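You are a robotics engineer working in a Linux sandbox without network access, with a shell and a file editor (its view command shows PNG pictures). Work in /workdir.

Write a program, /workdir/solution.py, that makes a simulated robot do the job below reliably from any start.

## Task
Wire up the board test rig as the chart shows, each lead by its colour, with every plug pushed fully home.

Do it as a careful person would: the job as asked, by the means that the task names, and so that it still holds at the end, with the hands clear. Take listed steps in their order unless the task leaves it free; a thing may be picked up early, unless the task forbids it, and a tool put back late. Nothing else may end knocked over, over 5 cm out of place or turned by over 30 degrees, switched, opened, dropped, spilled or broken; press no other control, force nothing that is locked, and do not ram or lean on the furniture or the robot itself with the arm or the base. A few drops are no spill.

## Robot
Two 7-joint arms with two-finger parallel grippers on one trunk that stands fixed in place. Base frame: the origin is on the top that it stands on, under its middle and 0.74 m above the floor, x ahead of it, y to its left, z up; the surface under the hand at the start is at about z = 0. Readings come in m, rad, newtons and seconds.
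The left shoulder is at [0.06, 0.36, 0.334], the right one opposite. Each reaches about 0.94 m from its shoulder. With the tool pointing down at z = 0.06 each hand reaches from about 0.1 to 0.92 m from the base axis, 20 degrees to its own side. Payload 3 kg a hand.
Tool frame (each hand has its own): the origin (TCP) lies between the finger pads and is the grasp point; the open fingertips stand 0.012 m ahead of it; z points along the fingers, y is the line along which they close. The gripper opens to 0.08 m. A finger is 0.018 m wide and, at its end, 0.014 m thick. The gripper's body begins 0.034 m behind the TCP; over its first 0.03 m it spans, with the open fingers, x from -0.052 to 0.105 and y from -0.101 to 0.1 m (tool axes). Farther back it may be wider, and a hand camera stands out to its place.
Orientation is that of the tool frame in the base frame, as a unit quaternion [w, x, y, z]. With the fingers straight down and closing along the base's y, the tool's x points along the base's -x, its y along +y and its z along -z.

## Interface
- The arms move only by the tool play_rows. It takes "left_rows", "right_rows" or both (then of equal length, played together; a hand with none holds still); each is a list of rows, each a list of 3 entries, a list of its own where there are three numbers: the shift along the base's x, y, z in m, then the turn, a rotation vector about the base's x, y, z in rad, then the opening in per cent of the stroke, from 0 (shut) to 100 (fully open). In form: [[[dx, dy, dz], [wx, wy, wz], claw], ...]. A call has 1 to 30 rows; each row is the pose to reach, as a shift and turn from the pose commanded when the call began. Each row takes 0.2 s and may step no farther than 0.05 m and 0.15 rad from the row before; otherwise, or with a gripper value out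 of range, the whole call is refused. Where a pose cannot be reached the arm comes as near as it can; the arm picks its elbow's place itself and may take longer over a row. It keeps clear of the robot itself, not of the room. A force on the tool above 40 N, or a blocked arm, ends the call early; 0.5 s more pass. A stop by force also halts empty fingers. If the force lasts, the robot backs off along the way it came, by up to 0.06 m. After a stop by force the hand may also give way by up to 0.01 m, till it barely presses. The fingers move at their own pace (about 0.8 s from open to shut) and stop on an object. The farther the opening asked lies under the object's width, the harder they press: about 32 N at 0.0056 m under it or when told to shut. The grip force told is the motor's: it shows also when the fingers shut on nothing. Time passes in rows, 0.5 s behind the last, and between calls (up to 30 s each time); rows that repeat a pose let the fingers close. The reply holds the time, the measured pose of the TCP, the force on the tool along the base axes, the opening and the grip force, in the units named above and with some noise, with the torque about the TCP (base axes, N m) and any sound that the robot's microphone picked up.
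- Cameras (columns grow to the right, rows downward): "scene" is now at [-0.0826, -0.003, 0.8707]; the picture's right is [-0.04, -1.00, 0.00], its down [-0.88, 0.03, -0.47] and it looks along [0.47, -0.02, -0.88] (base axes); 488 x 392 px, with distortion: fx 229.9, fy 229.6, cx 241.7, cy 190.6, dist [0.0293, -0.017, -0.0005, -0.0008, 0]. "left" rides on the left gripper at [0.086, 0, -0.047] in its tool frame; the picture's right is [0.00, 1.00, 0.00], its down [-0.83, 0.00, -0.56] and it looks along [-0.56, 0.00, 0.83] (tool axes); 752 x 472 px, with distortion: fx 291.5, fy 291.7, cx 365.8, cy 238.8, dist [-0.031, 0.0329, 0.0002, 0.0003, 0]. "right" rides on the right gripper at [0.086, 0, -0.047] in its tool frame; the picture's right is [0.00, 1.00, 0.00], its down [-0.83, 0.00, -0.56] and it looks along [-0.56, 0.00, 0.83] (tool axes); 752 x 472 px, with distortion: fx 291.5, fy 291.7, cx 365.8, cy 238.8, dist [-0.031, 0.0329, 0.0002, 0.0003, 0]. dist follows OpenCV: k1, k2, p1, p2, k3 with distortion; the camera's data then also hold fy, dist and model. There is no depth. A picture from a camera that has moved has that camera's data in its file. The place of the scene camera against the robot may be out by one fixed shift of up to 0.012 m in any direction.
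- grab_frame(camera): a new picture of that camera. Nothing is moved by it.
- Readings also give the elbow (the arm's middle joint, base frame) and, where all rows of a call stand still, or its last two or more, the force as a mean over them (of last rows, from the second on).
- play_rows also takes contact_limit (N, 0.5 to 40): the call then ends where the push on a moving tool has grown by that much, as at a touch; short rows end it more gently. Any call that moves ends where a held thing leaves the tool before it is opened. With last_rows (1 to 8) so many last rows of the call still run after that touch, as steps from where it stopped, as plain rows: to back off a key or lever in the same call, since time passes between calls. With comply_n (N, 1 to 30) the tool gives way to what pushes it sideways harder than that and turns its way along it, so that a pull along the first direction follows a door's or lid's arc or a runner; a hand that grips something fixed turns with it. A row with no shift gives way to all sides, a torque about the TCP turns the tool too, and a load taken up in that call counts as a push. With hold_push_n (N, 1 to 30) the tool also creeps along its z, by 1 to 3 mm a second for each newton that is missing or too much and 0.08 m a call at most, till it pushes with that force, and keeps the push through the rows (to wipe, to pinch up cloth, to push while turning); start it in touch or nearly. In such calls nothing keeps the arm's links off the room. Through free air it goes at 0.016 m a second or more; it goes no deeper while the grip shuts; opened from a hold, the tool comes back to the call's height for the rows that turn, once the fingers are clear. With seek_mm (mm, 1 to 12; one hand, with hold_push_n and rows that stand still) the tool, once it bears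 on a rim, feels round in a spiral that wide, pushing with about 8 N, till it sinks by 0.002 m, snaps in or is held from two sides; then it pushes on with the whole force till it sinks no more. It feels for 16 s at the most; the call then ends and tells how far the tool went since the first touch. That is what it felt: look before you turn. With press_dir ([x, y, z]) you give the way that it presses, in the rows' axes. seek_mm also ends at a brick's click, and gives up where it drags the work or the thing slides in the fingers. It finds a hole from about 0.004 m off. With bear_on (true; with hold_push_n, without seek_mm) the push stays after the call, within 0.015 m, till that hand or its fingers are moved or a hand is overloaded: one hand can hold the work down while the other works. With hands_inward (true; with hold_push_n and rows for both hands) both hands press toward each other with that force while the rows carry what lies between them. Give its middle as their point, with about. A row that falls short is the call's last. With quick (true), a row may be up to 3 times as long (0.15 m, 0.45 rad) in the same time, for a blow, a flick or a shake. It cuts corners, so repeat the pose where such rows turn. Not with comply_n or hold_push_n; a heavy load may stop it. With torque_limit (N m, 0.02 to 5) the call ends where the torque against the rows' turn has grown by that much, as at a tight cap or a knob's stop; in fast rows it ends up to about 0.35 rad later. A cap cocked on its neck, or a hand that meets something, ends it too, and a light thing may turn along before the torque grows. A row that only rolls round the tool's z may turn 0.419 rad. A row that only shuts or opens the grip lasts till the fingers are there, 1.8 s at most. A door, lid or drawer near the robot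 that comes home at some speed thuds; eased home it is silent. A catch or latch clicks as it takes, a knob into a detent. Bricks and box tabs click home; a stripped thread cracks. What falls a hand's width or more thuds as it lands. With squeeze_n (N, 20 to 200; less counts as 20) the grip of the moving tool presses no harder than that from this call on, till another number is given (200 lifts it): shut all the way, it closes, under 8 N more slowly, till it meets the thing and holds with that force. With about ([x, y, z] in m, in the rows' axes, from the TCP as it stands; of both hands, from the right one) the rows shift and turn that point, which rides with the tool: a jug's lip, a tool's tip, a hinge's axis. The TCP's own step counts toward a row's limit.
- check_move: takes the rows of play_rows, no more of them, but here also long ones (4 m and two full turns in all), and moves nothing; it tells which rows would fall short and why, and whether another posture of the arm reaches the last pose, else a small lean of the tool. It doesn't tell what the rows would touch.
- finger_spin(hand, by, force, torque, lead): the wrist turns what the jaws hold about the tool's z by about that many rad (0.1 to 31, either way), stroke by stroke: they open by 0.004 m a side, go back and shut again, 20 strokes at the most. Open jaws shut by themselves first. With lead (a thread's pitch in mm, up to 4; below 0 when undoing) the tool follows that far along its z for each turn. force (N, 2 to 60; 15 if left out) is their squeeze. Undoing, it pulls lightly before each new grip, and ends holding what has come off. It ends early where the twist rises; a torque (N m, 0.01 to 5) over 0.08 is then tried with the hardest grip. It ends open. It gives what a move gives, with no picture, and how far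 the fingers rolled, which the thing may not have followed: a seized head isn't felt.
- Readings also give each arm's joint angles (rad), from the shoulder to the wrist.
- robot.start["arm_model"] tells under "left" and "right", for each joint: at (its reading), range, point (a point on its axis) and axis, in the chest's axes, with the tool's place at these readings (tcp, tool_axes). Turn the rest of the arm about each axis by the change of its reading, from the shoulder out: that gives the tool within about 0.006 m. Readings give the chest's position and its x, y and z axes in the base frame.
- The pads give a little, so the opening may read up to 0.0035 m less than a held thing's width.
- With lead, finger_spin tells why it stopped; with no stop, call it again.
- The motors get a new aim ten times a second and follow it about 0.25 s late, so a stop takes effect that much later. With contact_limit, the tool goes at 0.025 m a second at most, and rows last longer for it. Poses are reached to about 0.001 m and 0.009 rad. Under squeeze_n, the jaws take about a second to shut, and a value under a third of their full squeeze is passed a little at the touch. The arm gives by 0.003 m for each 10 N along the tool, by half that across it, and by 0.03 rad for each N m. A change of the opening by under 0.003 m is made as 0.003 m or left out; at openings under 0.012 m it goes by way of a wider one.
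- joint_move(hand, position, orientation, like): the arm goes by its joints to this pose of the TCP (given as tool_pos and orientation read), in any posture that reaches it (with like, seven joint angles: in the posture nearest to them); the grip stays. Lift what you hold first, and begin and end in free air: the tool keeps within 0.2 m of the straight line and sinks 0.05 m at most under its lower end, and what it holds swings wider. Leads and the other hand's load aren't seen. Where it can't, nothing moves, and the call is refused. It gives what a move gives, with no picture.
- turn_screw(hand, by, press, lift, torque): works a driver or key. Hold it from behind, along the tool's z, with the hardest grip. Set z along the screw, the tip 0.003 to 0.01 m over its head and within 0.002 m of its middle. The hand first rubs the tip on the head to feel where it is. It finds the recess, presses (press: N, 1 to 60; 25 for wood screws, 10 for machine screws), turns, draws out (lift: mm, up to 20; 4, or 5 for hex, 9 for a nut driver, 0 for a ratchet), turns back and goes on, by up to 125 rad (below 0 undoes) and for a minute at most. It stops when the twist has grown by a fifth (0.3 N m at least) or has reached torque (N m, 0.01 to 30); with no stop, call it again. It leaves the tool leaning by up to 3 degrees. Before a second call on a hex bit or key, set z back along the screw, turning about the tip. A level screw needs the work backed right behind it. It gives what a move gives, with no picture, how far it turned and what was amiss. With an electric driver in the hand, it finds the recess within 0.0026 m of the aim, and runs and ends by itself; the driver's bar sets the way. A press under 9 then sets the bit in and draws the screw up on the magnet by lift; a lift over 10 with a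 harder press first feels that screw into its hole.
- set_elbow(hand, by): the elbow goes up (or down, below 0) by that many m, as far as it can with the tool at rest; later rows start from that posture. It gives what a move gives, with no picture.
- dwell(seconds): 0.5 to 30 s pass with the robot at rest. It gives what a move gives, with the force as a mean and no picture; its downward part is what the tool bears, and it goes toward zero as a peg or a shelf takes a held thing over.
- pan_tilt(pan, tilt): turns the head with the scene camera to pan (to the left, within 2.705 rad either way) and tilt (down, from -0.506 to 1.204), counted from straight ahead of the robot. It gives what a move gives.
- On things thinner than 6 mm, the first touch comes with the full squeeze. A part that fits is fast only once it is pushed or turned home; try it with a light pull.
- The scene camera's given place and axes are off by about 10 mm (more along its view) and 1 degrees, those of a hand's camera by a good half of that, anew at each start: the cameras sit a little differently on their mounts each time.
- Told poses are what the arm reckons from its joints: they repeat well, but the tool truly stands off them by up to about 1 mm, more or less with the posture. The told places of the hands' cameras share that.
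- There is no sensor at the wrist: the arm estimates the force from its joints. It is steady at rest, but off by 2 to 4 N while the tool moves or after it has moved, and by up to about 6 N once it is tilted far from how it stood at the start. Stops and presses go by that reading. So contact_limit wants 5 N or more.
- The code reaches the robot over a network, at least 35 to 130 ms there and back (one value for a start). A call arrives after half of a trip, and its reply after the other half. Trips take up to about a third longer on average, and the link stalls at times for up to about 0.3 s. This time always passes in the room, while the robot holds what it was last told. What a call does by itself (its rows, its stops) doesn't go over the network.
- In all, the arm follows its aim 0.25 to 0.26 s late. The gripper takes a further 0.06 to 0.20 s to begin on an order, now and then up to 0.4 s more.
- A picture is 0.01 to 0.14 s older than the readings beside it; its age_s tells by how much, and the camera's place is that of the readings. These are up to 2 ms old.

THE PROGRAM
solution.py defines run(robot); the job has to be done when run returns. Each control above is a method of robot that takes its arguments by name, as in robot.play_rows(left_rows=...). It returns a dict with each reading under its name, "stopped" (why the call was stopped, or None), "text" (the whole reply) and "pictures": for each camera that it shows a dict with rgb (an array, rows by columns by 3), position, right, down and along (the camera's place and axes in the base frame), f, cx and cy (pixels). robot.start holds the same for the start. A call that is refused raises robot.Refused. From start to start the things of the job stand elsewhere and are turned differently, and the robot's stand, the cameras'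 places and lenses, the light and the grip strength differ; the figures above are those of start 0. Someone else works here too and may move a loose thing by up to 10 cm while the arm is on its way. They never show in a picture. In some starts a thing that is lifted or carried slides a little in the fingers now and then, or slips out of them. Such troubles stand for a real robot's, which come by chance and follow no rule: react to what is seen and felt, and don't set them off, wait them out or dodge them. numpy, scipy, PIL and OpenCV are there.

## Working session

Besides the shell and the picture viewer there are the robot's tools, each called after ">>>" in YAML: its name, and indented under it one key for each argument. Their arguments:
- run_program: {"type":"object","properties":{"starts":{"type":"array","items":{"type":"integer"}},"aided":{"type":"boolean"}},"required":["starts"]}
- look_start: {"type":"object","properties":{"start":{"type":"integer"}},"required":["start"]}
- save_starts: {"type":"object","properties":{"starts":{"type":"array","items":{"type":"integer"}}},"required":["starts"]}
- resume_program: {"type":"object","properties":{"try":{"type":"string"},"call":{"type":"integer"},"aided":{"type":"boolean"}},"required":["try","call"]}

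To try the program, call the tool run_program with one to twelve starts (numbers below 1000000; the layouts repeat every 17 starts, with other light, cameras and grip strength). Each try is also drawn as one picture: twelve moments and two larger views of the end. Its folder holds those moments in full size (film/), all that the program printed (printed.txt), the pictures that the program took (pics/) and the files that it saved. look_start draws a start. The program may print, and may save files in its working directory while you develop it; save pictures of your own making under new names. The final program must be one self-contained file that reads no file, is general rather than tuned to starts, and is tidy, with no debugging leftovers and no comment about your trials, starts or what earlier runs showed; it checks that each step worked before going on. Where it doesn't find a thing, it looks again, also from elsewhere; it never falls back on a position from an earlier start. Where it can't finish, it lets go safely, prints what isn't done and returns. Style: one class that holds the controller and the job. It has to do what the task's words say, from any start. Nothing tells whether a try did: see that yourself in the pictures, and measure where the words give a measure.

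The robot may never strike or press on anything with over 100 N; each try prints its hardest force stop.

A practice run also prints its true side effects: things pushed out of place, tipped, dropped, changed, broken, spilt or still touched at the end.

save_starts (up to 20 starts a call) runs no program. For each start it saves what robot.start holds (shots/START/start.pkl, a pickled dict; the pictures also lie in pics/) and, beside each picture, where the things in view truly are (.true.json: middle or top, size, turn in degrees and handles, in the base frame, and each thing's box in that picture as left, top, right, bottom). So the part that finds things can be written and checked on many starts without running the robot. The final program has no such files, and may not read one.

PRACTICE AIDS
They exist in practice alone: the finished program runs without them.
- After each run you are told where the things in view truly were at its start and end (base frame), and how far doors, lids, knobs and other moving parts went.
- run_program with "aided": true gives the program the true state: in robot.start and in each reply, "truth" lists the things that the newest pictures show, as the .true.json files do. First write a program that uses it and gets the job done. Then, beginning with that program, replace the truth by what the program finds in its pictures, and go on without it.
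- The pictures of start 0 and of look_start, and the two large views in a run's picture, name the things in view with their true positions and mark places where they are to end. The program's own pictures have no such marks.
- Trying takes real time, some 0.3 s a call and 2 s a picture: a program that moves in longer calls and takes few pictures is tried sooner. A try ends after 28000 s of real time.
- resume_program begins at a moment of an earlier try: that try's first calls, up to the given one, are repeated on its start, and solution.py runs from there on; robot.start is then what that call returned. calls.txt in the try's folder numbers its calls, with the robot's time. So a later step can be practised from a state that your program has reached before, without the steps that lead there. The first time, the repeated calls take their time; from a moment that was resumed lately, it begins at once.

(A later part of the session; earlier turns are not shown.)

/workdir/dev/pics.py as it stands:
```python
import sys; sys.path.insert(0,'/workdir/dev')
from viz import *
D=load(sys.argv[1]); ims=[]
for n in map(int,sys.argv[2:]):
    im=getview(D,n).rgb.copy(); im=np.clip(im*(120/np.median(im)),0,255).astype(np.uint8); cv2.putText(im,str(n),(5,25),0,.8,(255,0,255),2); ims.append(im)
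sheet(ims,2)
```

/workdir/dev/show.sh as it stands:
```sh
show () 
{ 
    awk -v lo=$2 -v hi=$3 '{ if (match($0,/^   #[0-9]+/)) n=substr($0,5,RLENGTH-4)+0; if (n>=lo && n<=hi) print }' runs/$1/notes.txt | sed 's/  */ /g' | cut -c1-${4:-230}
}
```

```bash
cd /workdir; . dev/show.sh; show 035_start92 386 486 135 | grep -v "joint "; python3 dev/pics.py 035_start92 386 389 448 486
```

```text
 #386 PIC
= look_down <green [375.7 113.2 5.5] yaw -5 c1.93> <green [338.6 14. 5.9] yaw -19 c1.78> <yellow [388.7 29.1 5.5] yaw 36 c1.96> <yellow
= crossings [('green', 'yellow')]
= next_action (green, None, False)
> locate (green)
 #389 PIC
= look_down <green [339.8 15.1 6.9] yaw -21 c1.96> <green [375.9 113.3 8. ] yaw -4 c1.94> <yellow [388.1 28. 6.4] yaw 40 c1.95> <yellow
= locate <green [339.8 15.1 6.9] yaw -21 c1.96> <green [375.9 113.3 8. ] yaw -4 c1.94> <yellow [388.1 28. 6.4] yaw 40 c1.95> <yellow [3
> carry_out (PLUG l <green [339.8 15.1 6.9] yaw -21 c1.96> >jig GND <at [-21. 0.] yaw 0.0 tilt 0.25 b4 l80 h0> land None cost -0.8)
> approach (<green [339.8 15.1 6.9] yaw -21 c1.96>, <at [-21. 0.] yaw 0.0 tilt 0.25 b4 l80 h0>)
 #393 play_ l t842 [ -0.5 0.9 -70.7] -> [332.5 18.2 64.1] F [ 1.3 -0.4 -0.3] g20.1 q 
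 #394 PIC
= fit [352.9 10.2 6.9] e[ 0.3 0.2 -20.7] -> [352. 8.7 7. ] e[ -0.3 -2. -20.8] 63/63
 #395 play_ l t843 [ -0.1 -2.1 -29.7] -> [333.1 16. 34.5] F [-0.9 1. 0.4] g20.1 q 
= approach [332.4 16.1 18.1] e[180. 14.3 159.2]
 truth [(array([377., 113., 6.]), -4.0, 90), (array([340., 13., 6.]), -21.0, 90)]
 #396 play_ l t846 [ -0.7 0.1 -16.4] -> [332.1 16. 18.4] F [-0.7 -0. 0. ] g20.1 q 
 #397 play_ l t848 [0. 0. 0.] -> [332. 16. 18.3] F [ 0.3 -0.2 0.9] g10.9 q 
> flatten (0.007)
 #398 play_ l t850 [ 0. 0. -6.5] -> [332.1 15.8 18.2] F [-1.5 4.6 19.9] g10.9 q 
 #399 play_ l t851 [0. 0. 0.] -> [332.1 15.7 18.2] F [-1.4 4.5 19.9] g10.5 q 
 #400 play_ l t852 [0. 0. 6.4] -> [332.4 16.9 18.1] F [ 1.3 -1.7 1.1] g10.5 q 
 #401 play_ l t855 [ 0. 0. 76.9] -> [331.9 16.6 94.5] F [0.3 2. 0. ] g10.5 q [ 1.4 0.2 -0.5 2.7 -0.5 0.1 1. ] 
> aim (<green [339.8 15.1 6.9] yaw -21 c1.96>, jig GND, [-17.5 -0. 16.8] e[ 179.9 -13.9 -180. ])
 #402 play_ l t858 [ 49.4 -35.1 1.7] -> [381. -18.7 96.9] F [-2. 2.5 -1.8] g10.5 q [ 1.3 0.3 -0.4 2.5 -0.3 0.2 1.1] 
 #403 play_ l t860 [ 25. -17.3 0.2] -> [406.1 -36.4 97. ] F [-2.2 3. -0.1] g10.5 q [ 1.3 0.4 -0.4 2.4 -0.3 0.3 1.2] 
 #404 play_ l t862 [ 17.9 0.4 -16.9] -> [424.4 -35.1 79.7] F [-0.8 2. 0.2] g10.5 q 
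 #405 PIC
= socket_offset [ 0. -0.2 -0.4]
= aim [471.1 -54.1 39.6] e[0. 0. 0.]
 truth [(array([379., 110., 6.]), 40.0, 90), (array([434., -35., 67.]), 0.0, 90)]
> enter (_, [471.1 -54.1 39.6] e[0. 0. 0.], [-17.5 -0. 16.8] e[ 179.9 -13.9 -180. ])
 #406 play_ l t862 [ 2.7 -19.1 -4. ] -> [427.1 -55.1 76.1] F [ 0.9 0.5 -0.9] g10.5 q 
 #407 play_ l t864 [ 2. 0.9 -24.4] -> [429.5 -54.2 51.8] F [1.1 0.7 0.4] g10.5 q 
 #408 play_ l t865 [ 1.6 0. -0.1] -> [430.4 -54.4 51.7] F [-0.5 1.9 -1.1] g10.5 q 
 #409 play_ l t868 [13. 0. 0.] -> [436.1 -54.1 51.5] F [0.2 1.8 0.2] g10.9 q STOP stopped in row 10 (left hand): the force on the tool 
 #410 play_ l t869 [-3. -0. -0.] -> [433.4 -54.1 51.5] F [-0.8 0.3 -1.3] g10.9 q 
 #411 play_ l t872 [0. 0. 0.] -> [443.2 -54.3 52.4] F [-6.6 1.1 1. ] g10.9 q STOP stopped in row 4 (left hand): it sank and bears again
left_tool_pos: [0.4432, -0.0543, 0.0524]
left_orientation: [0.118, 0.0, 0.993, 0.002]
left_force: [-1.9, 1.9, -1.9]
left_mean force: [-6.59, 1.15, 1.03]
left_ft_torque: [-0.07, -0.39, -0.07]
left_finger_gap: 0.0109
left_finger_force: 30.8
= enter [ -540. 1860. -1080.]
> level (_, [471.1 -54.1 39.6] e[0. 0. 0.], [-17.5 -0. 16.8] e[ 179.9 -13.9 -180. ], [ -540. 1860. -1080.])
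> push_home (_, [471.1 -54.1 39.6] e[0. 0. 0.], [-17.5 -0. 16.8] e[ 179.9 -13.9 -180. ], [ -540. 1860. -1080.])
 #412 play_ l t875 [ 7.9 -0.2 0.6] -> [444.3 -54.3 52.8] F [-17.7 3.5 -0.2] g10.9 q 
 #413 play_ l t877 [5.7 0.5 0.3] -> [446.3 -54.3 52.7] F [-27.6 3.5 2.7] g10.9 q 
 #414 play_ l t878 [2.7 0.5 1.1] -> [447. -54.1 52.9] F [-31.2 3.1 2.2] g10.9 q 
 #415 play_ l t880 [1.6 0.4 1. ] -> [447.4 -54.1 53. ] F [-34.7 3.3 1.1] g10.9 q 
 #416 play_ l t881 [-10.2 0.4 0.6] -> [447.3 -53.9 52.8] F [-9.2 -3.6 -4.9] g10.9 q 
 #417 play_ l t883 [ 4. -1.6 -4.8] -> [447.2 -54.2 52.6] F [-21.8 5.1 6.9] g10.9 q 
 #418 play_ l t885 [ 4. 1. -1.2] -> [447.8 -54.3 51.2] F [-31.6 5.2 7.3] g10.9 q 
 #419 play_ l t886 [ 1.5 1. -1.1] -> [448.8 -54.3 50.9] F [-31.5 2.4 9.8] g10.9 q 
 #420 play_ l t888 [ 1.5 0.2 -0.3] -> [448.9 -54.3 50.8] F [-36.2 3.9 11.1] g10.9 q 
 #421 play_ l t890 [-10.7 0.6 3.7] -> [448.8 -53.9 50.8] F [-4.5 -6.4 -5.3] g10.9 q 
 #422 play_ l t891 [ 2.4 -2.5 2.3] -> [448.8 -54. 50.9] F [-11.2 -1.5 -6.1] g10.9 q 
 #423 play_ l t893 [ 2.5 -1. 2.1] -> [448.9 -54.1 51.1] F [-14.1 0.9 -8.6] g10.9 q 
 #424 play_ l t894 [ 2.5 -0.3 1.3] -> [449. -54.2 51.2] F [-21.7 3.3 -8.8] g10.9 q 
 #425 play_ l t896 [2.5 0.4 1.3] -> [449. -54.3 51.7] F [-26.5 1.8 -9.2] g10.9 q 
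 #426 play_ l t898 [ 2.5 -0. 1.2] -> [449.4 -54.5 52.8] F [-32.6 3. -8.6] g10.9 q 
 #427 play_ l t899 [-9.6 0.4 -2.3] -> [449.3 -54.3 52.6] F [ -8.3 -1.4 -10.2] g10.9 q 
 #428 play_ l t902 [ 2. -1. -8.7] -> [449.3 -54.6 51.7] F [-19.8 7.3 9.6] g10.9 q 
 #429 play_ l t904 [ 1.9 1.6 -2.8] -> [449.4 -54.7 51.2] F [-23.8 5.6 14.3] g10.9 q 
 #430 play_ l t905 [ 1.8 1.1 -1.4] -> [449.6 -54.6 50.8] F [-29.7 6. 17. ] g10.9 q 
 #431 play_ l t906 [ 1.6 1.2 -0.6] -> [450. -54.5 50.5] F [-32.7 6.2 19.3] g10.9 q 
 #432 play_ l t908 [-9.7 1.3 6.1] -> [449.9 -54. 50.5] F [-2. -6.8 -1.5] g10.9 q 
 #433 play_ l t910 [ 1.5 -2.6 5.9] -> [449.9 -53.7 51.3] F [ -4.9 -3.2 -11.2] g10.9 q 
 #434 play_ l t912 [ 1.5 -1.5 3. ] -> [449.7 -53.9 52.5] F [ -8.2 -1.2 -14.1] g10.9 q 
 #435 play_ l t914 [ 1.7 -0.9 2.1] -> [449.7 -54. 52.7] F [-12.9 0. -16. ] g10.9 q 
 #436 play_ l t915 [ 1.7 -0.6 1.5] -> [449.7 -54. 53. ] F [-14.7 1.9 -19.1] g10.9 q 
 #437 play_ l t916 [1.7 0. 0.6] -> [450. -54.1 53. ] F [-20.1 3.8 -17.9] g10.9 q 
 #438 play_ l t918 [1.5 0.6 1. ] -> [450. -54. 53.1] F [-22. 1.7 -20. ] g10.9 q 
 #439 play_ l t919 [ 1.5 -0. 0.3] -> [450.1 -54. 53.2] F [-27.2 1.2 -19.4] g10.9 q 
 #440 play_ l t921 [-8. -0.2 -5.5] -> [449.9 -54. 53.2] F [ -9.5 1.9 -12.7] g10.9 q 
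!! push_home RuntimeError('the plug does not snap home')
!! carry_out RuntimeError('the plug does not snap home')
PRINT Trouble: the plug does not snap home
> let_go ()
 #441 play_ l t922 [-65.8 -0. 2. ] -> [449.3 -54. 53.1] F [-0.2 0.1 -2.2] g10.5 q STOP stopped in row 4 (left hand): the force on the t
 #442 play_ l t923 [ 0. 0. 41.9] -> [449.3 -54. 53.2] F [-0.1 0.4 -1.4] g10.5 q [ 1.1 0.5 -0.3 2.2 -0.2 0.2 1.1] STOP stopped in row 2 
> lay_down (PLUG l <green [339.8 15.1 6.9] yaw -21 c1.96> >jig GND <at [-21. 0.] yaw 0.0 tilt 0.25 b4 l80 h0> land None cost -0.8)
= laying_pose (0.918, [374. -33.9 17. ] e[180. 14.3 180. ])
 #443 play_ l t924 [-50.2 13.4 27.9] -> [449.1 -53.9 53.3] F [-0.6 0.3 -2. ] g10.9 q [ 1.1 0.5 -0.3 2.2 -0.2 0.2 1.1] STOP stopped in r
!! lay_down RuntimeError('the lead is caught or has left the fingers')
PRINT The plug is put down on the spot: the lead is caught or has left the fingers
 #444 play_ l t925 [ 0. 0. -35.3] -> [449. -54. 52.6] F [-1.2 -1.6 -0.3] g10.5 q STOP stopped in row 2 (left hand): the force on the to
 #445 play_ l t927 [0. 0. 0.] -> [448.9 -54.1 52.3] F [-1. -1.1 0.8] g19.7 q 
 #446 play_ l t935 [ 0. 0. 197.7] -> [449.2 -53.6 250.5] F [0. 1.2 0.5] g19.7 q [ 1.1 0.1 -0.3 2.2 -0.2 0.7 1. ] 
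> reseat (green, jig GND)
 #449 PIC
= look_down <green [378.2 109.7 4.8] yaw 45 c1.85> <green [459.8 -53.5 7. ] yaw 0 c1.57> <yellow [395.5 93.3 5.2] yaw 56 c1.88> <yellow
= plug_at_socket <green [453.7 -54.3 40.4] yaw -0 c1.00 out 3.3>
 #452 play_ l t943 [ 0.1 0.8 -55.6] -> [447.1 -53.8 79.2] F [-1.5 0.4 0.8] g19.7 q 
 #453 play_ l t946 [ -0.4 -0.5 -30.1] -> [447. -54.4 49.5] F [0.1 0.3 1.8] g19.7 q 
 #454 play_ l t948 [0. 0. 0.] -> [446.9 -54.3 49.4] F [ 0.1 -0.2 1.6] g11.2 q 
> push_home (_, [471.1 -54. 40. ] e[0. 0. 0.], [-18. 0. 13.9] e[-180. -14.5 179.9], [ 130. -160. 1630.])
 #455 play_ l t949 [4.3 0. 0. ] -> [446.9 -54.2 49.5] F [-10.7 1.2 3.9] g11.2 q 
 #456 play_ l t951 [4.3 0.4 0.7] -> [447. -54.3 49.6] F [-21.4 4.3 6.6] g11.2 q 
 #457 play_ l t953 [4.3 1.3 1.5] -> [447.5 -54. 49.8] F [-31.4 2.3 3.4] g11.2 q 
 #458 play_ l t954 [1.4 0.8 0.5] -> [447.7 -54.1 49.7] F [-33.5 0.8 2.8] g10.9 q 
 #459 play_ l t956 [-10.1 0.3 0.4] -> [447.6 -53.8 49.7] F [-6. -5.8 -6.1] g10.9 q 
 #460 play_ l t958 [ 3.7 -1.7 -5.9] -> [447.3 -54.2 48.8] F [-22.1 5.6 9.6] g10.9 q 
 #461 play_ l t960 [ 3.9 1.7 -1.2] -> [447.5 -54.1 48.1] F [-29.6 4.1 10.9] g11.2 q 
 #462 play_ l t961 [ 1.9 1.3 -0.8] -> [447.7 -54.1 47.7] F [-35.4 4.1 14.4] g11.2 q 
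 #463 play_ l t963 [-10.6 1.3 3.8] -> [447.7 -53.6 47.6] F [-2.7 -8.9 0.3] g10.9 q 
 #464 play_ l t965 [ 3.5 -2.6 3.2] -> [447.7 -53.7 47.9] F [-11.6 -2.6 1.4] g10.9 q 
 #465 play_ l t967 [ 3.6 -0.7 3.5] -> [447.7 -53.5 48.8] F [-20.3 -3.1 -3.7] g11.2 q 
 #466 play_ l t969 [ 3.7 -0.9 2. ] -> [448.1 -53.7 49.8] F [-27.4 -0.2 -4.1] g10.9 q 
 #467 play_ l t970 [ 2.5 -0. 1.9] -> [448.1 -53.7 50. ] F [-34.6 -0.8 -5.3] g10.9 q 
 #468 play_ l t972 [-10.4 -0.2 -2.1] -> [448.1 -53.7 50.2] F [-9.4 -3.6 -6.8] g10.9 q 
 #469 play_ l t974 [ 3.2 -1. -8.5] -> [448. -54.1 49.8] F [-23.8 5.6 8.1] g10.9 q 
 #470 play_ l t976 [ 3.2 1.7 -4.1] -> [448.3 -54.2 48. ] F [-31.1 4. 15. ] g11.2 q 
 #471 play_ l t978 [ 1.4 1.3 -2. ] -> [448.4 -54.2 47.6] F [-33.5 1. 17.4] g11.2 q 
 #472 play_ l t980 [-10.1 0.4 4.7] -> [448.4 -53.9 47.6] F [-6.1 -8. 2.2] g11.2 q 
 #473 play_ l t982 [ 2.9 -2.3 6.2] -> [448.4 -53.8 48.1] F [-9.3 -2.7 -3.4] g10.9 q 
 #474 play_ l t984 [ 2.9 -0.8 4.5] -> [448.5 -53.9 49.6] F [-15.7 -0.2 -8.1] g10.9 q 
 #475 play_ l t986 [ 2.9 -0. 3.1] -> [448.5 -53.9 50.1] F [-21.8 -0.1 -12.9] g10.9 q 
 #476 play_ l t987 [2.9 0. 1.6] -> [448.7 -53.7 50.5] F [-26.4 -1.4 -14.8] g10.9 q 
 #477 play_ l t989 [ 2.7 -0.4 1.1] -> [448.7 -53.8 50.5] F [-34.2 0.7 -15.2] g10.9 q 
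 #478 play_ l t990 [-10.3 0.3 -5.1] -> [448.7 -53.7 50.6] F [-10.2 -0.7 -9.5] g10.9 q 
!! push_home RuntimeError('the plug does not snap home')
!! reseat RuntimeError('the plug does not snap home')
PRINT Trouble: the plug does not snap home
> let_go ()
 #479 play_ l t992 [-64.6 -0. 2. ] -> [448.4 -53.8 50.4] F [ 0.1 -0.9 0.6] g10.9 q STOP stopped in row 4 (left hand): the force on the 
 #480 play_ l t993 [ 0. 0. 44.6] -> [448.3 -53.8 50.4] F [-1.3 0.2 0.3] g10.9 q [ 1.3 0.6 -0.4 2.2 0.1 0.2 0.9] STOP stopped in row 2 (
> lay_down (_)
= laying_pose (0.212, [374.1 -47. 17. ] e[180. 14.3 180. ])
 #481 play_ l t994 [-49.5 4.5 29.7] -> [448.2 -53.8 50.4] F [-1.2 1.5 -0.8] g10.9 q [ 1.3 0.6 -0.4 2.2 0.1 0.2 0.9] STOP stopped in row
!! lay_down RuntimeError('the lead is caught or has left the fingers')
PRINT The plug is put down on the spot: the lead is caught or has left the fingers
 #482 play_ l t995 [ 0. 0. -32.4] -> [448. -54. 49.2] F [-1.2 0.9 -2.7] g10.9 q STOP stopped in row 2 (left hand): the force on the too
 #483 play_ l t996 [0. 0. 0.] -> [448. -54.1 50.3] F [-0.2 0.5 -1.6] g20.1 q 
 #484 play_ l t1005 [ 0. 0. 199.7] -> [448.2 -53.8 250.1] F [ 0.7 0.9 -0.6] g20.1 q [ 1.4 0.1 -0.6 2.2 -0.2 0.7 1. ] 
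> locate (green)
 #486 PIC
= look_down <green [378.2 108.8 7.3] yaw 46 c1.92> <green [370.5 98.9 6.1] yaw -123 c1.23> <yellow [395.9 93. 5.8] yaw 58 c1.93> <yello
= locate <green [378.2 108.8 7.3] yaw 46 c1.92> <green [370.5 98.9 6.1] yaw -123 c1.23> <yellow [395.9 93. 5.8] yaw 58 c1.93> <yellow [
= laying_pose (0.928, [311. 143.8 12.3] e[180. 0. 180.])
= laying_pose (0.669, [311. 143.8 12.3] e[180. 0. 180.])
> carry_out (FETCH l <green [378.2 108.8 7.3] yaw 46 c1.92> >144 <at [-73.9 -1.7] yaw 0.1 tilt 0.00 b0 l0 h0> land None cost -0.7)
> approach (<green [378.2 108.8 7.3] yaw 46 c1.92>, <at [-73.9 -1.7] yaw 0.1 tilt 0.00 b0 l0 h0>)Traceback (most recent call last):
  File "/workdir/dev/pics.py", line 5, in <module>
    im=getview(D,n).rgb.copy(); im=np.clip(im*(120/np.median(im)),0,255).astype(np.uint8); cv2.putText(im,str(n),(5,25),0,.8,(255,0,255),2); ims.append(im)
       ~~~~~~~^^^^^
  File "/workdir/dev/viz.py", line 28, in getview
    p=D['pics'][n]; pic=dict(p['pic'],rgb=cv2.imread(D['file'][n])[...,::-1].copy()); h=p['cam']
      ~~~~~~~~~^^^
KeyError: 448
```

```bash
cd /workdir; python3 dev/pics.py 035_start92 386 405 449 486
```

```text
(no output)
```

View /tmp/m.png

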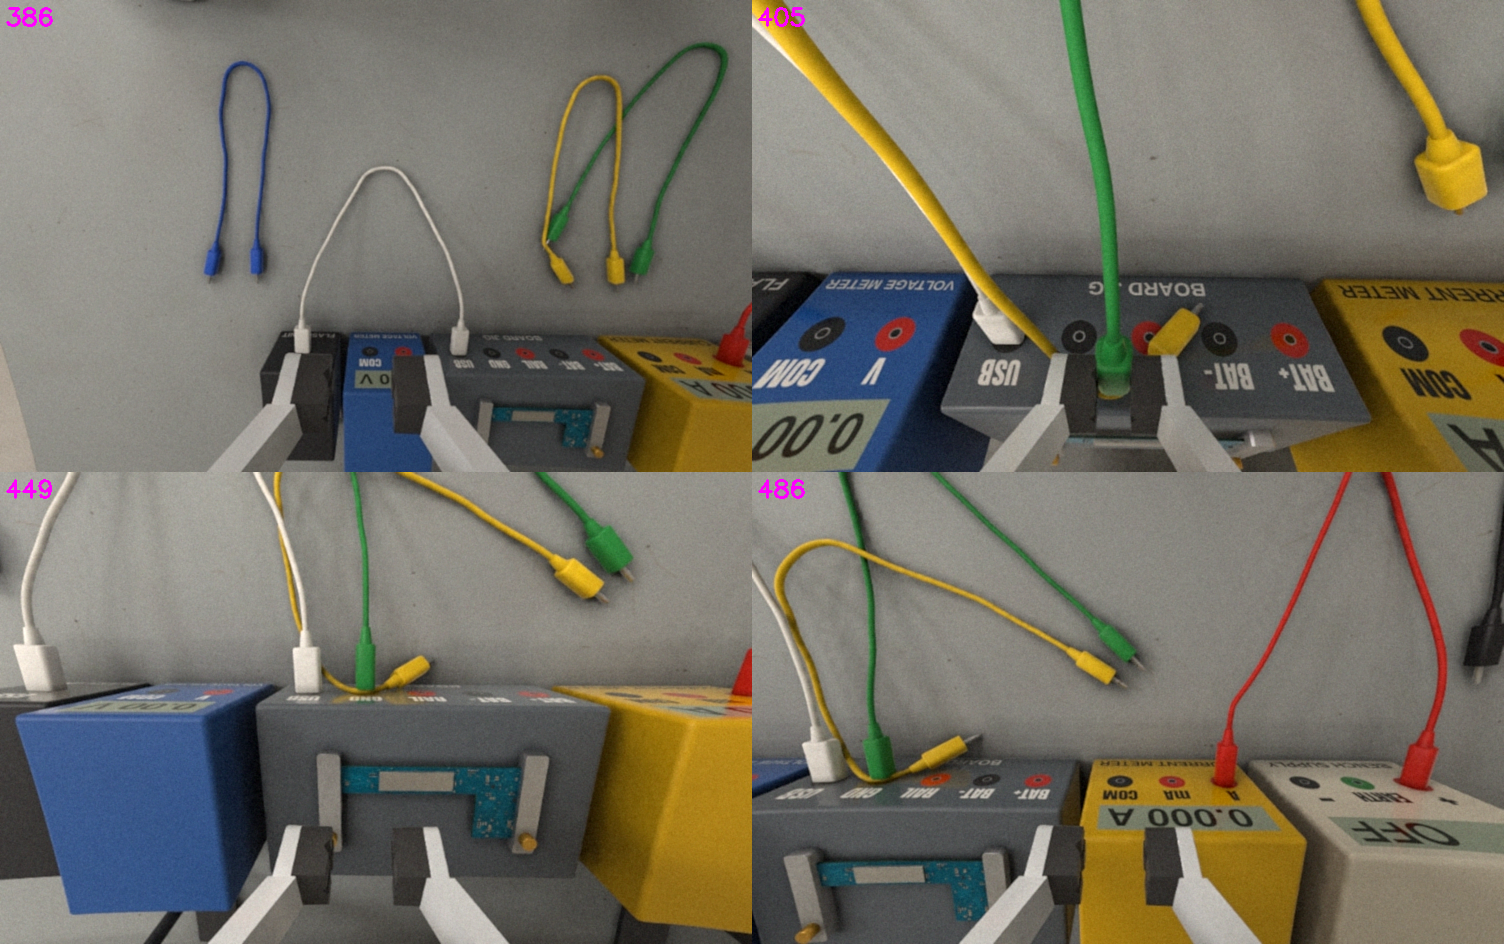

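```bash
cd /workdir; wc -l src/*.py; cat src/a_head.py src/b_geom.py src/g_plan.py
```

```text
   76 src/a_head.py
   59 src/b_geom.py
  183 src/c_kin.py
   59 src/d_cam.py
  143 src/e_sock.py
  267 src/f_plug.py
  316 src/g_plan.py
  741 src/h_job.py
 1844 total
"""Wires up the board test rig: each lead goes, by its colour, to the sockets that the chart shows.

Poses are (position, rotation matrix) pairs in the base frame. The rig's frame has its origin on
the bench under the RAIL socket, x into the instruments and y to the left. A plug's frame has its
origin where the pin leaves the body, and x along the pin.
"""
import contextlib
import functools
import itertools
from types import SimpleNamespace

import cv2
import numpy as np
from scipy.optimize import least_squares
from scipy.spatial import cKDTree
from scipy.spatial.transform import Rotation

# The rig: the sockets' places along its front, and each instrument's span and height.
SOCKETS = {
    "supply +": 0.329, "supply EARTH": 0.293, "supply -": 0.257,
    "current meter A": 0.201, "current meter mA": 0.165, "current meter COM": 0.129,
    "jig BAT+": 0.072, "jig BAT-": 0.036, "jig RAIL": 0.0, "jig GND": -0.036, "jig USB": -0.072,
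    "voltage meter V": -0.131, "voltage meter COM": -0.167, "flash unit USB": -0.239,
}
SOCKET_HEIGHT = 0.040
INSTRUMENTS = [(0.234, 0.348, 0.110), (0.105, 0.219, 0.100), (-0.094, 0.093, 0.075),
               (-0.190, -0.110, 0.100), (-0.272, -0.205, 0.075)]

# The plugs by the colour of the lead: their sizes, the widest gap of fingers that hold one fit for use,
# and the depth at which its pin has surely entered a socket.
BODY_LENGTH, BOOT_LENGTH, EDGE_RADIUS = 0.028, 0.010, 0.0025
BANANA = SimpleNamespace(half_width=0.006, half_height=0.006, pin=0.014, widest=0.0139, entered=0.005)
USB = SimpleNamespace(half_width=0.008, half_height=0.005, pin=0.009, widest=0.0163, entered=0.0025)
PLUGS = {"black": BANANA, "red": BANANA, "green": BANANA, "yellow": BANANA, "white": USB, "blue": BANANA}

# The colour scores at which a pixel begins to have a lead's colour, and has it wholly.
COLOUR_SCALES = {"black": (0.4, 0.8), "red": (0.3, 0.9), "green": (0.12, 0.42), "yellow": (0.35, 0.95),
                 "white": (0.05, 0.35), "blue": (0.18, 0.56)}
SHADE_SCALES = {"black": (0.2, 1.2), "white": (-0.3, 0.4)}

# The robot: the mast of the head, the left hand's waiting place, a hand's corners, where the arms stand,
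# and the point between the pads that a hand's camera faces (tool frame).
MAST = np.zeros(3), np.array([-0.2, 0.0, 0.62])
PARK = np.array([0.60, 0.33, 0.78])
HAND_CORNERS = np.array([[0.1, 0.0, -0.06], [0.0, 0.1, -0.06], [0.0, -0.1, -0.06]])
BASES = np.array([[0.06, 0.36], [0.06, -0.36]])
PAD_FRONT = np.array([0.009, 0.0, 0.001])
HANDS = ("left", "right")
STROKE = 0.08
FINGER_THICKNESS = 0.014
EMPTY_GAP, THICKEST_CABLE = 0.0005, 0.008
GIVE = 0.0003  # how far an arm yields to a force, in m for each N
LIGHT_GRIP, FULL_GRIP = 20, 200

# The job: how far behind its front a plug is held, and the fingers' heights over the bench when
# they carry a plug, pass over the rig, are clear of all leads, draw a plugged lead taut and have a
# whole lead hanging from them.
GRIP_BACK = 0.021
CARRY_HEIGHT = 0.095
CLEAR_HEIGHT = 0.135
FREE_HEIGHT = 0.25
TAUT_HEIGHT = 0.42
HANG_HEIGHT = 0.505
OUT_LIMIT = 0.0035  # a plug that seems to stand farther out of its socket is not home

# Loose leads: the places along the rig where one may be laid, the distance between its plugs there, and
# the hand's way to land it (back from and aside of the far plug's spot, down, turned and leaning).
SLOTS = np.arange(-0.36, 0.431, 0.01)
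LEAD_WIDTH = 0.05
LANDING = ((0.02, 0.02, 0.0, 2.7, 0.1), (0.02, 0.02, 0.06, 2.7, 0.2), (0.07, 0.025, 0.15, 2.7, 0.35),
           (0.11, 0.035, 0.25, 2.5, 0.4), (0.09, 0.07, 0.32, 1.3, 0.35))

CHART = {"black": ["supply -", "jig BAT-"], "red": ["supply +", "current meter A"],
         "green": ["jig GND", "voltage meter COM"], "yellow": ["current meter COM", "jig BAT+"],
         "white": ["jig USB", "flash unit USB"], "blue": ["jig RAIL", "voltage meter V"]}


# ---------------------------------------------------------------- geometry

def turn(vector):
    return Rotation.from_rotvec(vector).as_matrix()


def turn_between(start, end):
    return Rotation.from_matrix(end @ start.T).as_rotvec()


def heading(yaw, pitch=0.0):
    """A frame whose x axis points along yaw and rises by pitch."""
    return turn([0, 0, yaw]) @ turn([0, -pitch, 0])


def yaw_of(rotation):
    return np.arctan2(rotation[1, 0], rotation[0, 0])


def fingers_down(yaw=0.0, tilt=0.0):
    """The tool's rotation with the camera behind the fingers, which lean forward by tilt."""
    return heading(yaw, tilt) @ np.diag([-1.0, 1.0, -1.0])


def place(pose, points):
    return pose[0] + np.asarray(points, float) @ pose[1].T


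def within(pose, points):
    return (np.asarray(points, float) - pose[0]) @ pose[1]


def compose(outer, inner):
    return place(outer, inner[0]), outer[1] @ inner[1]


def invert(pose):
    return -pose[0] @ pose[1], pose[1].T


def shifted(pose, shift):
    return pose[0] + shift, pose[1]


def segment_distance(points, start, end):
    line = end - start
    share = np.clip((points - start) @ line / (line @ line + 1e-12), 0, 1)
    return np.linalg.norm(points - start - share[..., None] * line, axis=-1)


def box_points(xs, ys, zs, step):
    axes = [np.linspace(low, high, int((high - low) / step) + 2) for low, high in (xs, ys, zs)]
    return np.array(list(itertools.product(*axes)))


def socket_point(rig, name):
    return place(rig, [0, SOCKETS[name], SOCKET_HEIGHT])


# ---------------------------------------------------------------- choosing grasps

HAND_POINTS = np.vstack([
    box_points((-0.022, 0.022), (-0.101, 0.101), (-0.034, -0.034), 0.011),
    box_points((-0.028, 0.028), (-0.103, 0.103), (-0.075, -0.055), 0.03),
    box_points((-0.052, -0.029), (-0.018, 0.018), (-0.045, -0.045), 0.004),
    box_points((-0.052, -0.052), (-0.018, 0.018), (-0.082, -0.045), 0.012),
    box_points((0.094, 0.094), (-0.022, 0.022), (-0.049, -0.049), 0.011),
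    box_points((0.109, 0.109), (-0.022, 0.022), (-0.068, -0.068), 0.011)])


def clearance(tool, opening, rig, plugged):
    """How far the hand stays from the instruments and the plugs in them, at a pose and straight above it."""
    outer = opening / 2 + FINGER_THICKNESS
    fingers = box_points((-0.009, 0.009), (-outer, outer), (-0.034, 0.012), 0.015)
    x, y, z = within(rig, place(tool, np.vstack([HAND_POINTS, fingers]))).T[..., None]
    blocks = [(0.0, right - 0.008, left + 0.008, top) for right, left, top in INSTRUMENTS]
    blocks += [(0.042, SOCKETS[name] - 0.008, SOCKETS[name] + 0.008, SOCKET_HEIGHT + 0.006) for name in plugged]
    depth, right, left, top = np.array(blocks).T
    gaps = np.maximum([-depth - x, np.maximum(right - y, y - left), z - top], 0)
    return np.linalg.norm(gaps, axis=0).min()


def grasp_pose(plug, grasp):
    """The tool's pose for a grasp on a lying plug or its cable."""
    point = place(plug, grasp.point)
    point[2] = grasp.height + 0.012 * np.cos(grasp.tilt) + 0.009 * np.sin(grasp.tilt)
    return point, fingers_down(yaw_of(plug[1]) + grasp.yaw, grasp.tilt)


def under_fingers(points, tool, opening, margin=0.0):
    """The area of a bench map's points that lies under or between the open fingers."""
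    frame = tool[0], heading(yaw_of(-tool[1]))
    return area_within(points, frame, (-0.011 - 2 * margin, 0.014 + margin), opening / 2 + FINGER_THICKNESS + margin)


def make_grasp(plug, point, yaw, skew, tilt, width):
    """A grasp at a point and yaw in the plug's frame. On the body, the fingertips stay above lying cables."""
    on_body = point[0] > -BODY_LENGTH and np.linalg.norm(point) < BODY_LENGTH
    grasp = SimpleNamespace(point=point, yaw=yaw + skew, tilt=tilt, on_body=on_body, behind=0.007,
                            height=0.0012 if on_body else 0.0003, ahead=plug.pose[1][:, 0], onward=[],
                            opening=(width + 0.018 * abs(np.sin(skew))) / np.cos(skew) + 0.009)
    tool = grasp_pose(plug.pose, grasp)
    grasp.bodies = under_fingers(plug.bodies, tool, grasp.opening)
    grasp.lying = under_fingers(plug.lying, tool, grasp.opening, 0.001)
    grasp.hanging = under_fingers(plug.hanging, tool, grasp.opening, 0.003)
    if on_body and grasp.lying > 12:
        grasp.height = 0.0042
    grasp.tool = grasp_pose(plug.pose, grasp)
    return grasp


def can_take(arm, rig, plugged, grasp):
    """Whether the wrist can turn that far, which is farther inward than outward, and the hand has room."""
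    return (-1.6 < inward(arm) * yaw_of(-grasp.tool[1]) < 2.9
            and clearance(grasp.tool, grasp.opening, rig, plugged) > 0.0045)


def misses_near(tool, missed):
    return sum(np.linalg.norm(tool[0][:2] - point[:2]) < 0.008 for point in missed)


def creep(plug, grasp):
    """How far a plug slides forward while fingers that shut askew turn it square."""
    return min(1.4 * plug.shape.half_width * grasp.yaw ** 2, 0.004)


def hold_on(tool, plug, grasp, forward=0.0):
    """The pose in the tool of a plug that lay flat and that the fingers have centred, squared and slid forward."""
    rotation = heading(yaw_of(-tool[1]))
    front = np.r_[tool[0][:2], plug.shape.half_height] + rotation @ ([forward, 0, 0] - grasp.point)
    return compose(invert(tool), (front, rotation))


def plugging_grasp(arm, rig, plugged, missed, plug, name):
    """The cost of the best grasp with which this arm can take a plug and push it into a socket, and that grasp."""
    options, point, socket = [], np.array([-GRIP_BACK, 0, 0]), (socket_point(rig, name), rig[1])
    for share, tilt in itertools.product(np.arange(0, 0.81, 0.2), np.arange(0.25, 0.56, 0.025)):
        skew = -np.clip(yaw_of(plug.pose[1]), -share, share)
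        grasp = make_grasp(plug, point, 0.0, skew, tilt, 2 * plug.shape.half_width)
        home = compose(socket, invert(hold_on(grasp.tool, plug, grasp)))
        home = shifted(home, [0, 0, 0.0012 - grasp.height])
        grasp.onward = [shifted(grasp.tool, [0, 0, 0.08]), shifted(home, [0, 0, 0.045]), home]
        if (grasp.bodies < 10 and misses_near(grasp.tool, missed) < 2 and can_take(arm, rig, plugged, grasp)
                and clearance(home, 2 * plug.shape.half_width + 0.009, rig, []) > 0.002):
            cost = 3 * tilt + 3 * skew ** 2 + share / 10 + (grasp.lying > 12) + min(grasp.hanging / 50, 4)
            options.append((cost, grasp, home))
    options = sorted(options, key=lambda option: option[0])[:25]
    costs = [cost + max(least_strain(arm, pose) for pose in (grasp.tool, shifted(grasp.tool, [0, 0, 0.11]), home))
             for cost, grasp, home in options]
    return (min(costs), options[np.argmin(costs)][1]) if options and min(costs) < 10 else (np.inf, None)


def socket_grasp(rig, plug, socket):
    """The most upright grasp on a plug in a socket that leaves the hand room to push it home."""
    grasp = SimpleNamespace(point=np.array([-GRIP_BACK, 0, 0]), yaw=0.0, on_body=True, behind=0.007,
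                            height=SOCKET_HEIGHT - plug.shape.half_height + 0.0012,
                            opening=2 * plug.shape.half_width + 0.009)
    for grasp.tilt in np.arange(0.25, 0.56, 0.025):
        if clearance(grasp_pose(socket, grasp), grasp.opening, rig, []) > 0.002:
            break
    grasp.tool = grasp_pose((plug.pose[0], socket[1]), grasp)
    return grasp


def fetching_grasp(arm, rig, plugged, missed, plug):
    """The cost of the best grasp anywhere on a plug or its cable, to bring it to a better place, and that grasp."""
    options = []
    for index, frame in enumerate(plug.cable[:20]):
        point, rotation = compose(invert(plug.pose), frame)
        width = 2 * plug.shape.half_width if index < 2 else 0.007
        for skew, tilt in itertools.product(np.arange(-0.9, 0.91, 0.3), (0.0, 0.2, 0.4)):
            grasp = make_grasp(plug, point, yaw_of(rotation), skew, tilt, width)
            grasp.behind, grasp.ahead = 0.01 * index, frame[1][:, 0]
            if can_take(arm, rig, plugged, grasp):
                options.append((grasp.bodies / 4 + grasp.lying / (150 if grasp.on_body else 25) + grasp.hanging / 50
                                + 4 * np.sin(skew) ** 2 + tilt + 3 * misses_near(grasp.tool, missed)
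                                + (0 if grasp.on_body else 0.5 + 0.2 * index), grasp))
    options = sorted(options, key=lambda option: option[0])[:50]
    costs = [cost + max(least_strain(arm, shifted(grasp.tool, [0, 0, up])) for up in (0, 0.11))
             for cost, grasp in options]
    return (min(costs), options[np.argmin(costs)][1]) if options and min(costs) < 60 else (np.inf, None)


def sweep_start(rig, plugged, plug, tool):
    """How far aside the shut fingers come down, clear of the hanging cables, to push them out of the way."""
    options = [(np.inf, np.zeros(3))]
    for distance, angle in itertools.product(np.arange(0, 0.046, 0.0075), np.arange(16) * np.pi / 8):
        shift = distance * rig[1] @ heading(angle)[:, 0]
        start = shifted(tool, shift + [0, 0, 0.01])
        if clearance(start, 0.0, rig, plugged) > 0.004:
            taut = max(distance * np.cos(angle), 0)
            options.append((under_fingers(plug.hanging, start, 0.0, 0.003) / 25 + 25 * distance + 80 * taut, shift))
    return min(options, key=lambda option: option[0])[1]


# ---------------------------------------------------------------- choosing places

def rig_y(rig, plug):
    return within(rig, plug.middle)[1]


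def cramping(points):
    """By how much plugs at these points lie too near to an arm's base for the hand to take them leaning forward."""
    offsets = (points[..., None, :2] - BASES) * [1, 1.3]
    return np.maximum(0.315 - np.linalg.norm(offsets, axis=-1).min(-1), 0)


def clear_spots(rig, bench, colour, wanted, other_end, asides=(0.0,)):
    """Places for a plug to lie in front of the rig, with their costs, the best first.

    A good place is near the rig's y = wanted, on that side of the lead's other end, which is at
    y = other_end, and clear of the other leads at each of some distances aside.
    """
    others = [lead for name, lead in bench.leads.items() if name != colour]
    unseen = bench.grid[~bench.seen][::9]
    points = within(rig, np.vstack([lead.raised for lead in others] + [unseen]))[:, :2]
    weights = np.concatenate([np.full(len(lead.raised), 1.5 + 2 * lead.hangs) + lead.wide for lead in others]
                             + [np.full(len(unseen), 2.0)])
    options = []
    for depth, y in itertools.product(np.arange(0.08, 0.161, 0.01), wanted + np.arange(-0.14, 0.141, 0.007)):
        if SLOTS[0] - 0.04 < y < SLOTS[-1] + 0.04:
            covered = sum(weights @ np.exp(-np.sum(((points - [-depth, y + aside]) / [0.03, 0.028]) ** 2, axis=1))
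                          for aside in asides) / 200
            width = (y - other_end) * np.sign(wanted - other_end)
            cost = (covered + 8 * abs(y - wanted) + 150 * (y - wanted) ** 2 + 8 * abs(depth - 0.09) + (width < 0)
                    + 80 * max(0.045 - abs(width), 0) + 30 * max(abs(width) - 0.22, 0))
            spot = place(rig, [-depth, y, 0])
            options.append((cost + 150 * cramping(spot), spot))
    return sorted(options, key=lambda option: option[0])


def laying_pose(arm, spots, grasp):
    """The cost of the best of some spots for a held plug, and the tool's pose that lays it there, facing the rig."""
    options = []
    for cost, spot in spots[:120:2]:
        pose = spot + [-grasp.behind, 0, min(grasp.tool[0][2], 0.017)], fingers_down(0, grasp.tilt)
        options.append((cost + least_strain(arm, pose) / 3, pose))
    return min(options, key=lambda option: option[0])


def lifting_path(arm, bend, grasp):
    """The cost of the best way to lift a whole lead by a plug, and its tool poses.

    The hand goes up over the lead's bend, so that a lead that is hooked into it is not dragged toward the rig.
    """
    side, options = inward(arm), []
    for x, aside in itertools.product((0.27, 0.3, 0.33, 0.36), (-0.1, -0.05, 0.0, 0.05, 0.1, 0.15)):
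        path = [(np.array([x, bend[1] + aside * side, z]), fingers_down(side * yaw))
                for z, yaw in ((0.17, 0.8), (HANG_HEIGHT - grasp.behind, 2.1))]
        off_bend = np.linalg.norm((path[0][0] - bend)[:2])
        options.append((15 * off_bend + max(least_strain(arm, pose) for pose in path) / 3, path))
    return min(options, key=lambda option: option[0])


def landing_path(arm, rig, spots, grasp):
    """The cost of the best spot for the far plug of a hanging lead, that spot, and the tool's poses to land it.

    The held plug is led round in a U. It always points the way it goes, so that the lead gets no twist.
    """
    side, top, options = inward(arm), HANG_HEIGHT - grasp.behind, []
    for cost, spot in spots[:90:3]:
        path = [(place((spot, rig[1]), [-back, side * aside, max(top - drop, 0.13)]),
                 rig[1] @ heading(0, -lean) @ fingers_down(side * yaw, grasp.tilt))
                for back, aside, drop, yaw, lean in LANDING]
        options.append((cost + max(least_strain(arm, pose) for pose in path) / 3, spot, path))
    return min(options, key=lambda option: option[0])


def pair_up(rig, plugs, names):
    """Pairs of a plug and a socket's name, with costs: the lead's other plug is neither covered nor dragged along."""
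    pairs = []
    for plug, name in itertools.product(plugs, names):
        cost = 2 * abs(SOCKETS[name] - rig_y(rig, plug))
        for other in plugs:
            if other is not plug:
                point = within(rig, other.middle)[:2]
                leg = np.array([[-0.07, SOCKETS[name]], [point[0] - 0.17, rig_y(rig, plug)]])
                gap = min(segment_distance(point, *leg), segment_distance(point, leg[0] * [0, 1], leg[0]))
                cost += 2.5 * np.exp(-(gap / 0.028) ** 2) + 12 * max(abs(SOCKETS[name] - point[1]) - 0.14, 0)
        pairs.append((cost, plug, name))
    return pairs


# ---------------------------------------------------------------- choosing the order

def lead_places(rig, plugs):
    """Points of a loose lead in the rig's frame, its plugs first: as it lies, and as it would lie in each slot."""
    stops, ends = (0, 5, 10, 15), (plugs * 2)[:2]
    lying = [within(rig, plug.cable[:stop + 1][-1][0])[:2] for stop in stops for plug in ends]
    laid = [[-0.09 - 0.01 * stop, side * LEAD_WIDTH / 2] for stop in stops for side in (-1, 1)]
    return np.concatenate([[lying], laid + np.outer(SLOTS, [0, 1])[:, None]])


def covering(ends, places):
    """How badly a lead that hangs in a V between two points along the rig covers a loose lead in each place."""
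    depth, aside = -places[..., 0], np.abs(places[..., 1] - np.mean(ends))
    outside = aside - np.interp(depth, (0.07, 0.2), (np.ptp(ends) / 2, 0.02))
    under = (np.exp(-(np.hypot(np.maximum(outside, 0), np.maximum(depth - 0.2, 0)) / 0.03) ** 2)
             * np.interp(-outside, (0.03, 0.07), (1.0, 0.5)))
    return 1.5 * under[:, :2].sum(1) + 0.3 * under[:, 2:].max(1)


def overlap(first, second):
    """How much two loose leads are in each other's way, for each pair of their places."""
    offsets = (first[:, None, :, None] - second[:, None]) / [0.06, 0.028]
    near = np.exp(-np.sum(offsets ** 2, -1))
    return 4 * np.maximum(near[:, :, :2].max((2, 3)), near[..., :2].max((2, 3))) + 1.0 * near.max((2, 3))


def next_action(rig, wiring, loose, linked, movable):
    """The lead to go on with, the slot to move it to (None: it is plugged in), and whether it is lifted for that.

    A plugged lead hangs over the bench in front of its sockets, where plugs are then hard to take. So all
    orders are played through, in which the leads that would be covered may first be moved to a free slot.
    """
    ends = {colour: np.array([SOCKETS[name] for name in names]) for colour, names in wiring.items()}
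    places = {colour: lead_places(rig, plugs) for colour, plugs in loose.items()}
    ys = {colour: places[colour][:, :2, 1].mean(1) for colour in loose}
    goals = {colour: np.clip(ys[colour], ends[colour].min(), ends[colour].max()) for colour in loose}
    far = {colour: np.interp(np.abs(ys[colour] - goals[colour]), (0.05, 0.19, 0.5), (0, 0.3, 6)) for colour in loose}
    covered = {(top, lead): covering(ends[top], places[lead]) for top in wiring for lead in loose}
    crowded = {pair: overlap(places[pair[0]], places[pair[1]]) for pair in itertools.permutations(loose, 2)}
    slots = place(rig, [[-0.08, y, 0] for y in (0, *SLOTS)])

    def hindered(top, lead, at):
        """A lead is covered by the one that is plugged in, or lies on that one's way to its sockets."""
        return covered[top, lead] + ((ys[lead] - ys[top][at[top]]) * (ys[lead] - goals[top][at[top]]) < 0)

    def partners(lead, at):
        return [other for other in wiring if {lead, other} in linked and not at[lead] and not at.get(other)]

    def dragging(lead, others, at):
        """A lead on its way to its sockets drags a loose one that is hooked into it, and pulls on a plugged one."""
        way = abs(ys[lead][0] - ends[lead].mean())
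        return sum(0.2 + 5 * way if other in others else 2.5 for other in partners(lead, at))

    def picking(lead, others, at):
        costs = [sum(plug.crowding.get(other, 0) for other in others if not at[other]) for plug in loose[lead]]
        return (min(costs) + 0.5 * max(costs)) * (not at[lead])

    def moving(lead, others, at):
        """The costs of moving a lead to each slot, and for which it has to be lifted rather than shifted."""
        lifted = np.abs(ys[lead] - ys[lead][0]) > (0 if partners(lead, at) else 0.2)
        for other in others:
            lifted |= (ys[other][at[other]] - ys[lead][0]) * (ys[other][at[other]] - ys[lead]) < 0
        barred = ((np.abs(slots[:, 1]) > np.where(lifted, 0.26, 0.49)) | lifted & (PLUGS[lead] is USB)
                  | (lead not in movable))
        upset = sum(2.5 if PLUGS[other] is USB else 0.7 for other in partners(lead, at) if other in others)
        return (1 + (0.3 + upset) * lifted + 100 * barred + 100 * cramping(slots)
                + sum(crowded[lead, other][:, at[other]] for other in others)
                + sum(covered[top, lead] for top in wiring if top != lead and top not in others)), lifted

    def outcome(order):
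        at, total, actions = dict.fromkeys(order, 0), 0.0, []
        for turn_number, colour in enumerate(order):
            later = order[turn_number + 1:]
            for rank, lead in [*enumerate(later, 1), (0, colour)]:
                hooked = colour in partners(lead, at) if rank else partners(lead, at)
                if at[lead] or not (hooked or rank and hindered(colour, lead, at)[0] > 0.3):
                    continue
                others = [other for other in (colour, *later) if other != lead]
                costs, lifted = moving(lead, others, at)
                costs[0] = 2.5 * len(partners(lead, at))
                slot = np.argmin(costs + far[lead] + sum(hindered(top, lead, at) for top in others[:rank]))
                if slot:
                    total += costs[slot] + picking(lead, others, at) + 0.01 * len(later)
                    at[lead] = slot
                    actions.append((lead, SLOTS[slot - 1], bool(lifted[slot])))
            total += (far[colour][at[colour]] + dragging(colour, later, at) + picking(colour, later, at)
                      + sum(hindered(colour, lead, at)[at[lead]] for lead in later))
            actions.append((colour, None, False))
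        return total, actions

    return min(map(outcome, itertools.permutations(loose)), key=lambda result: result[0])[1][0]
```

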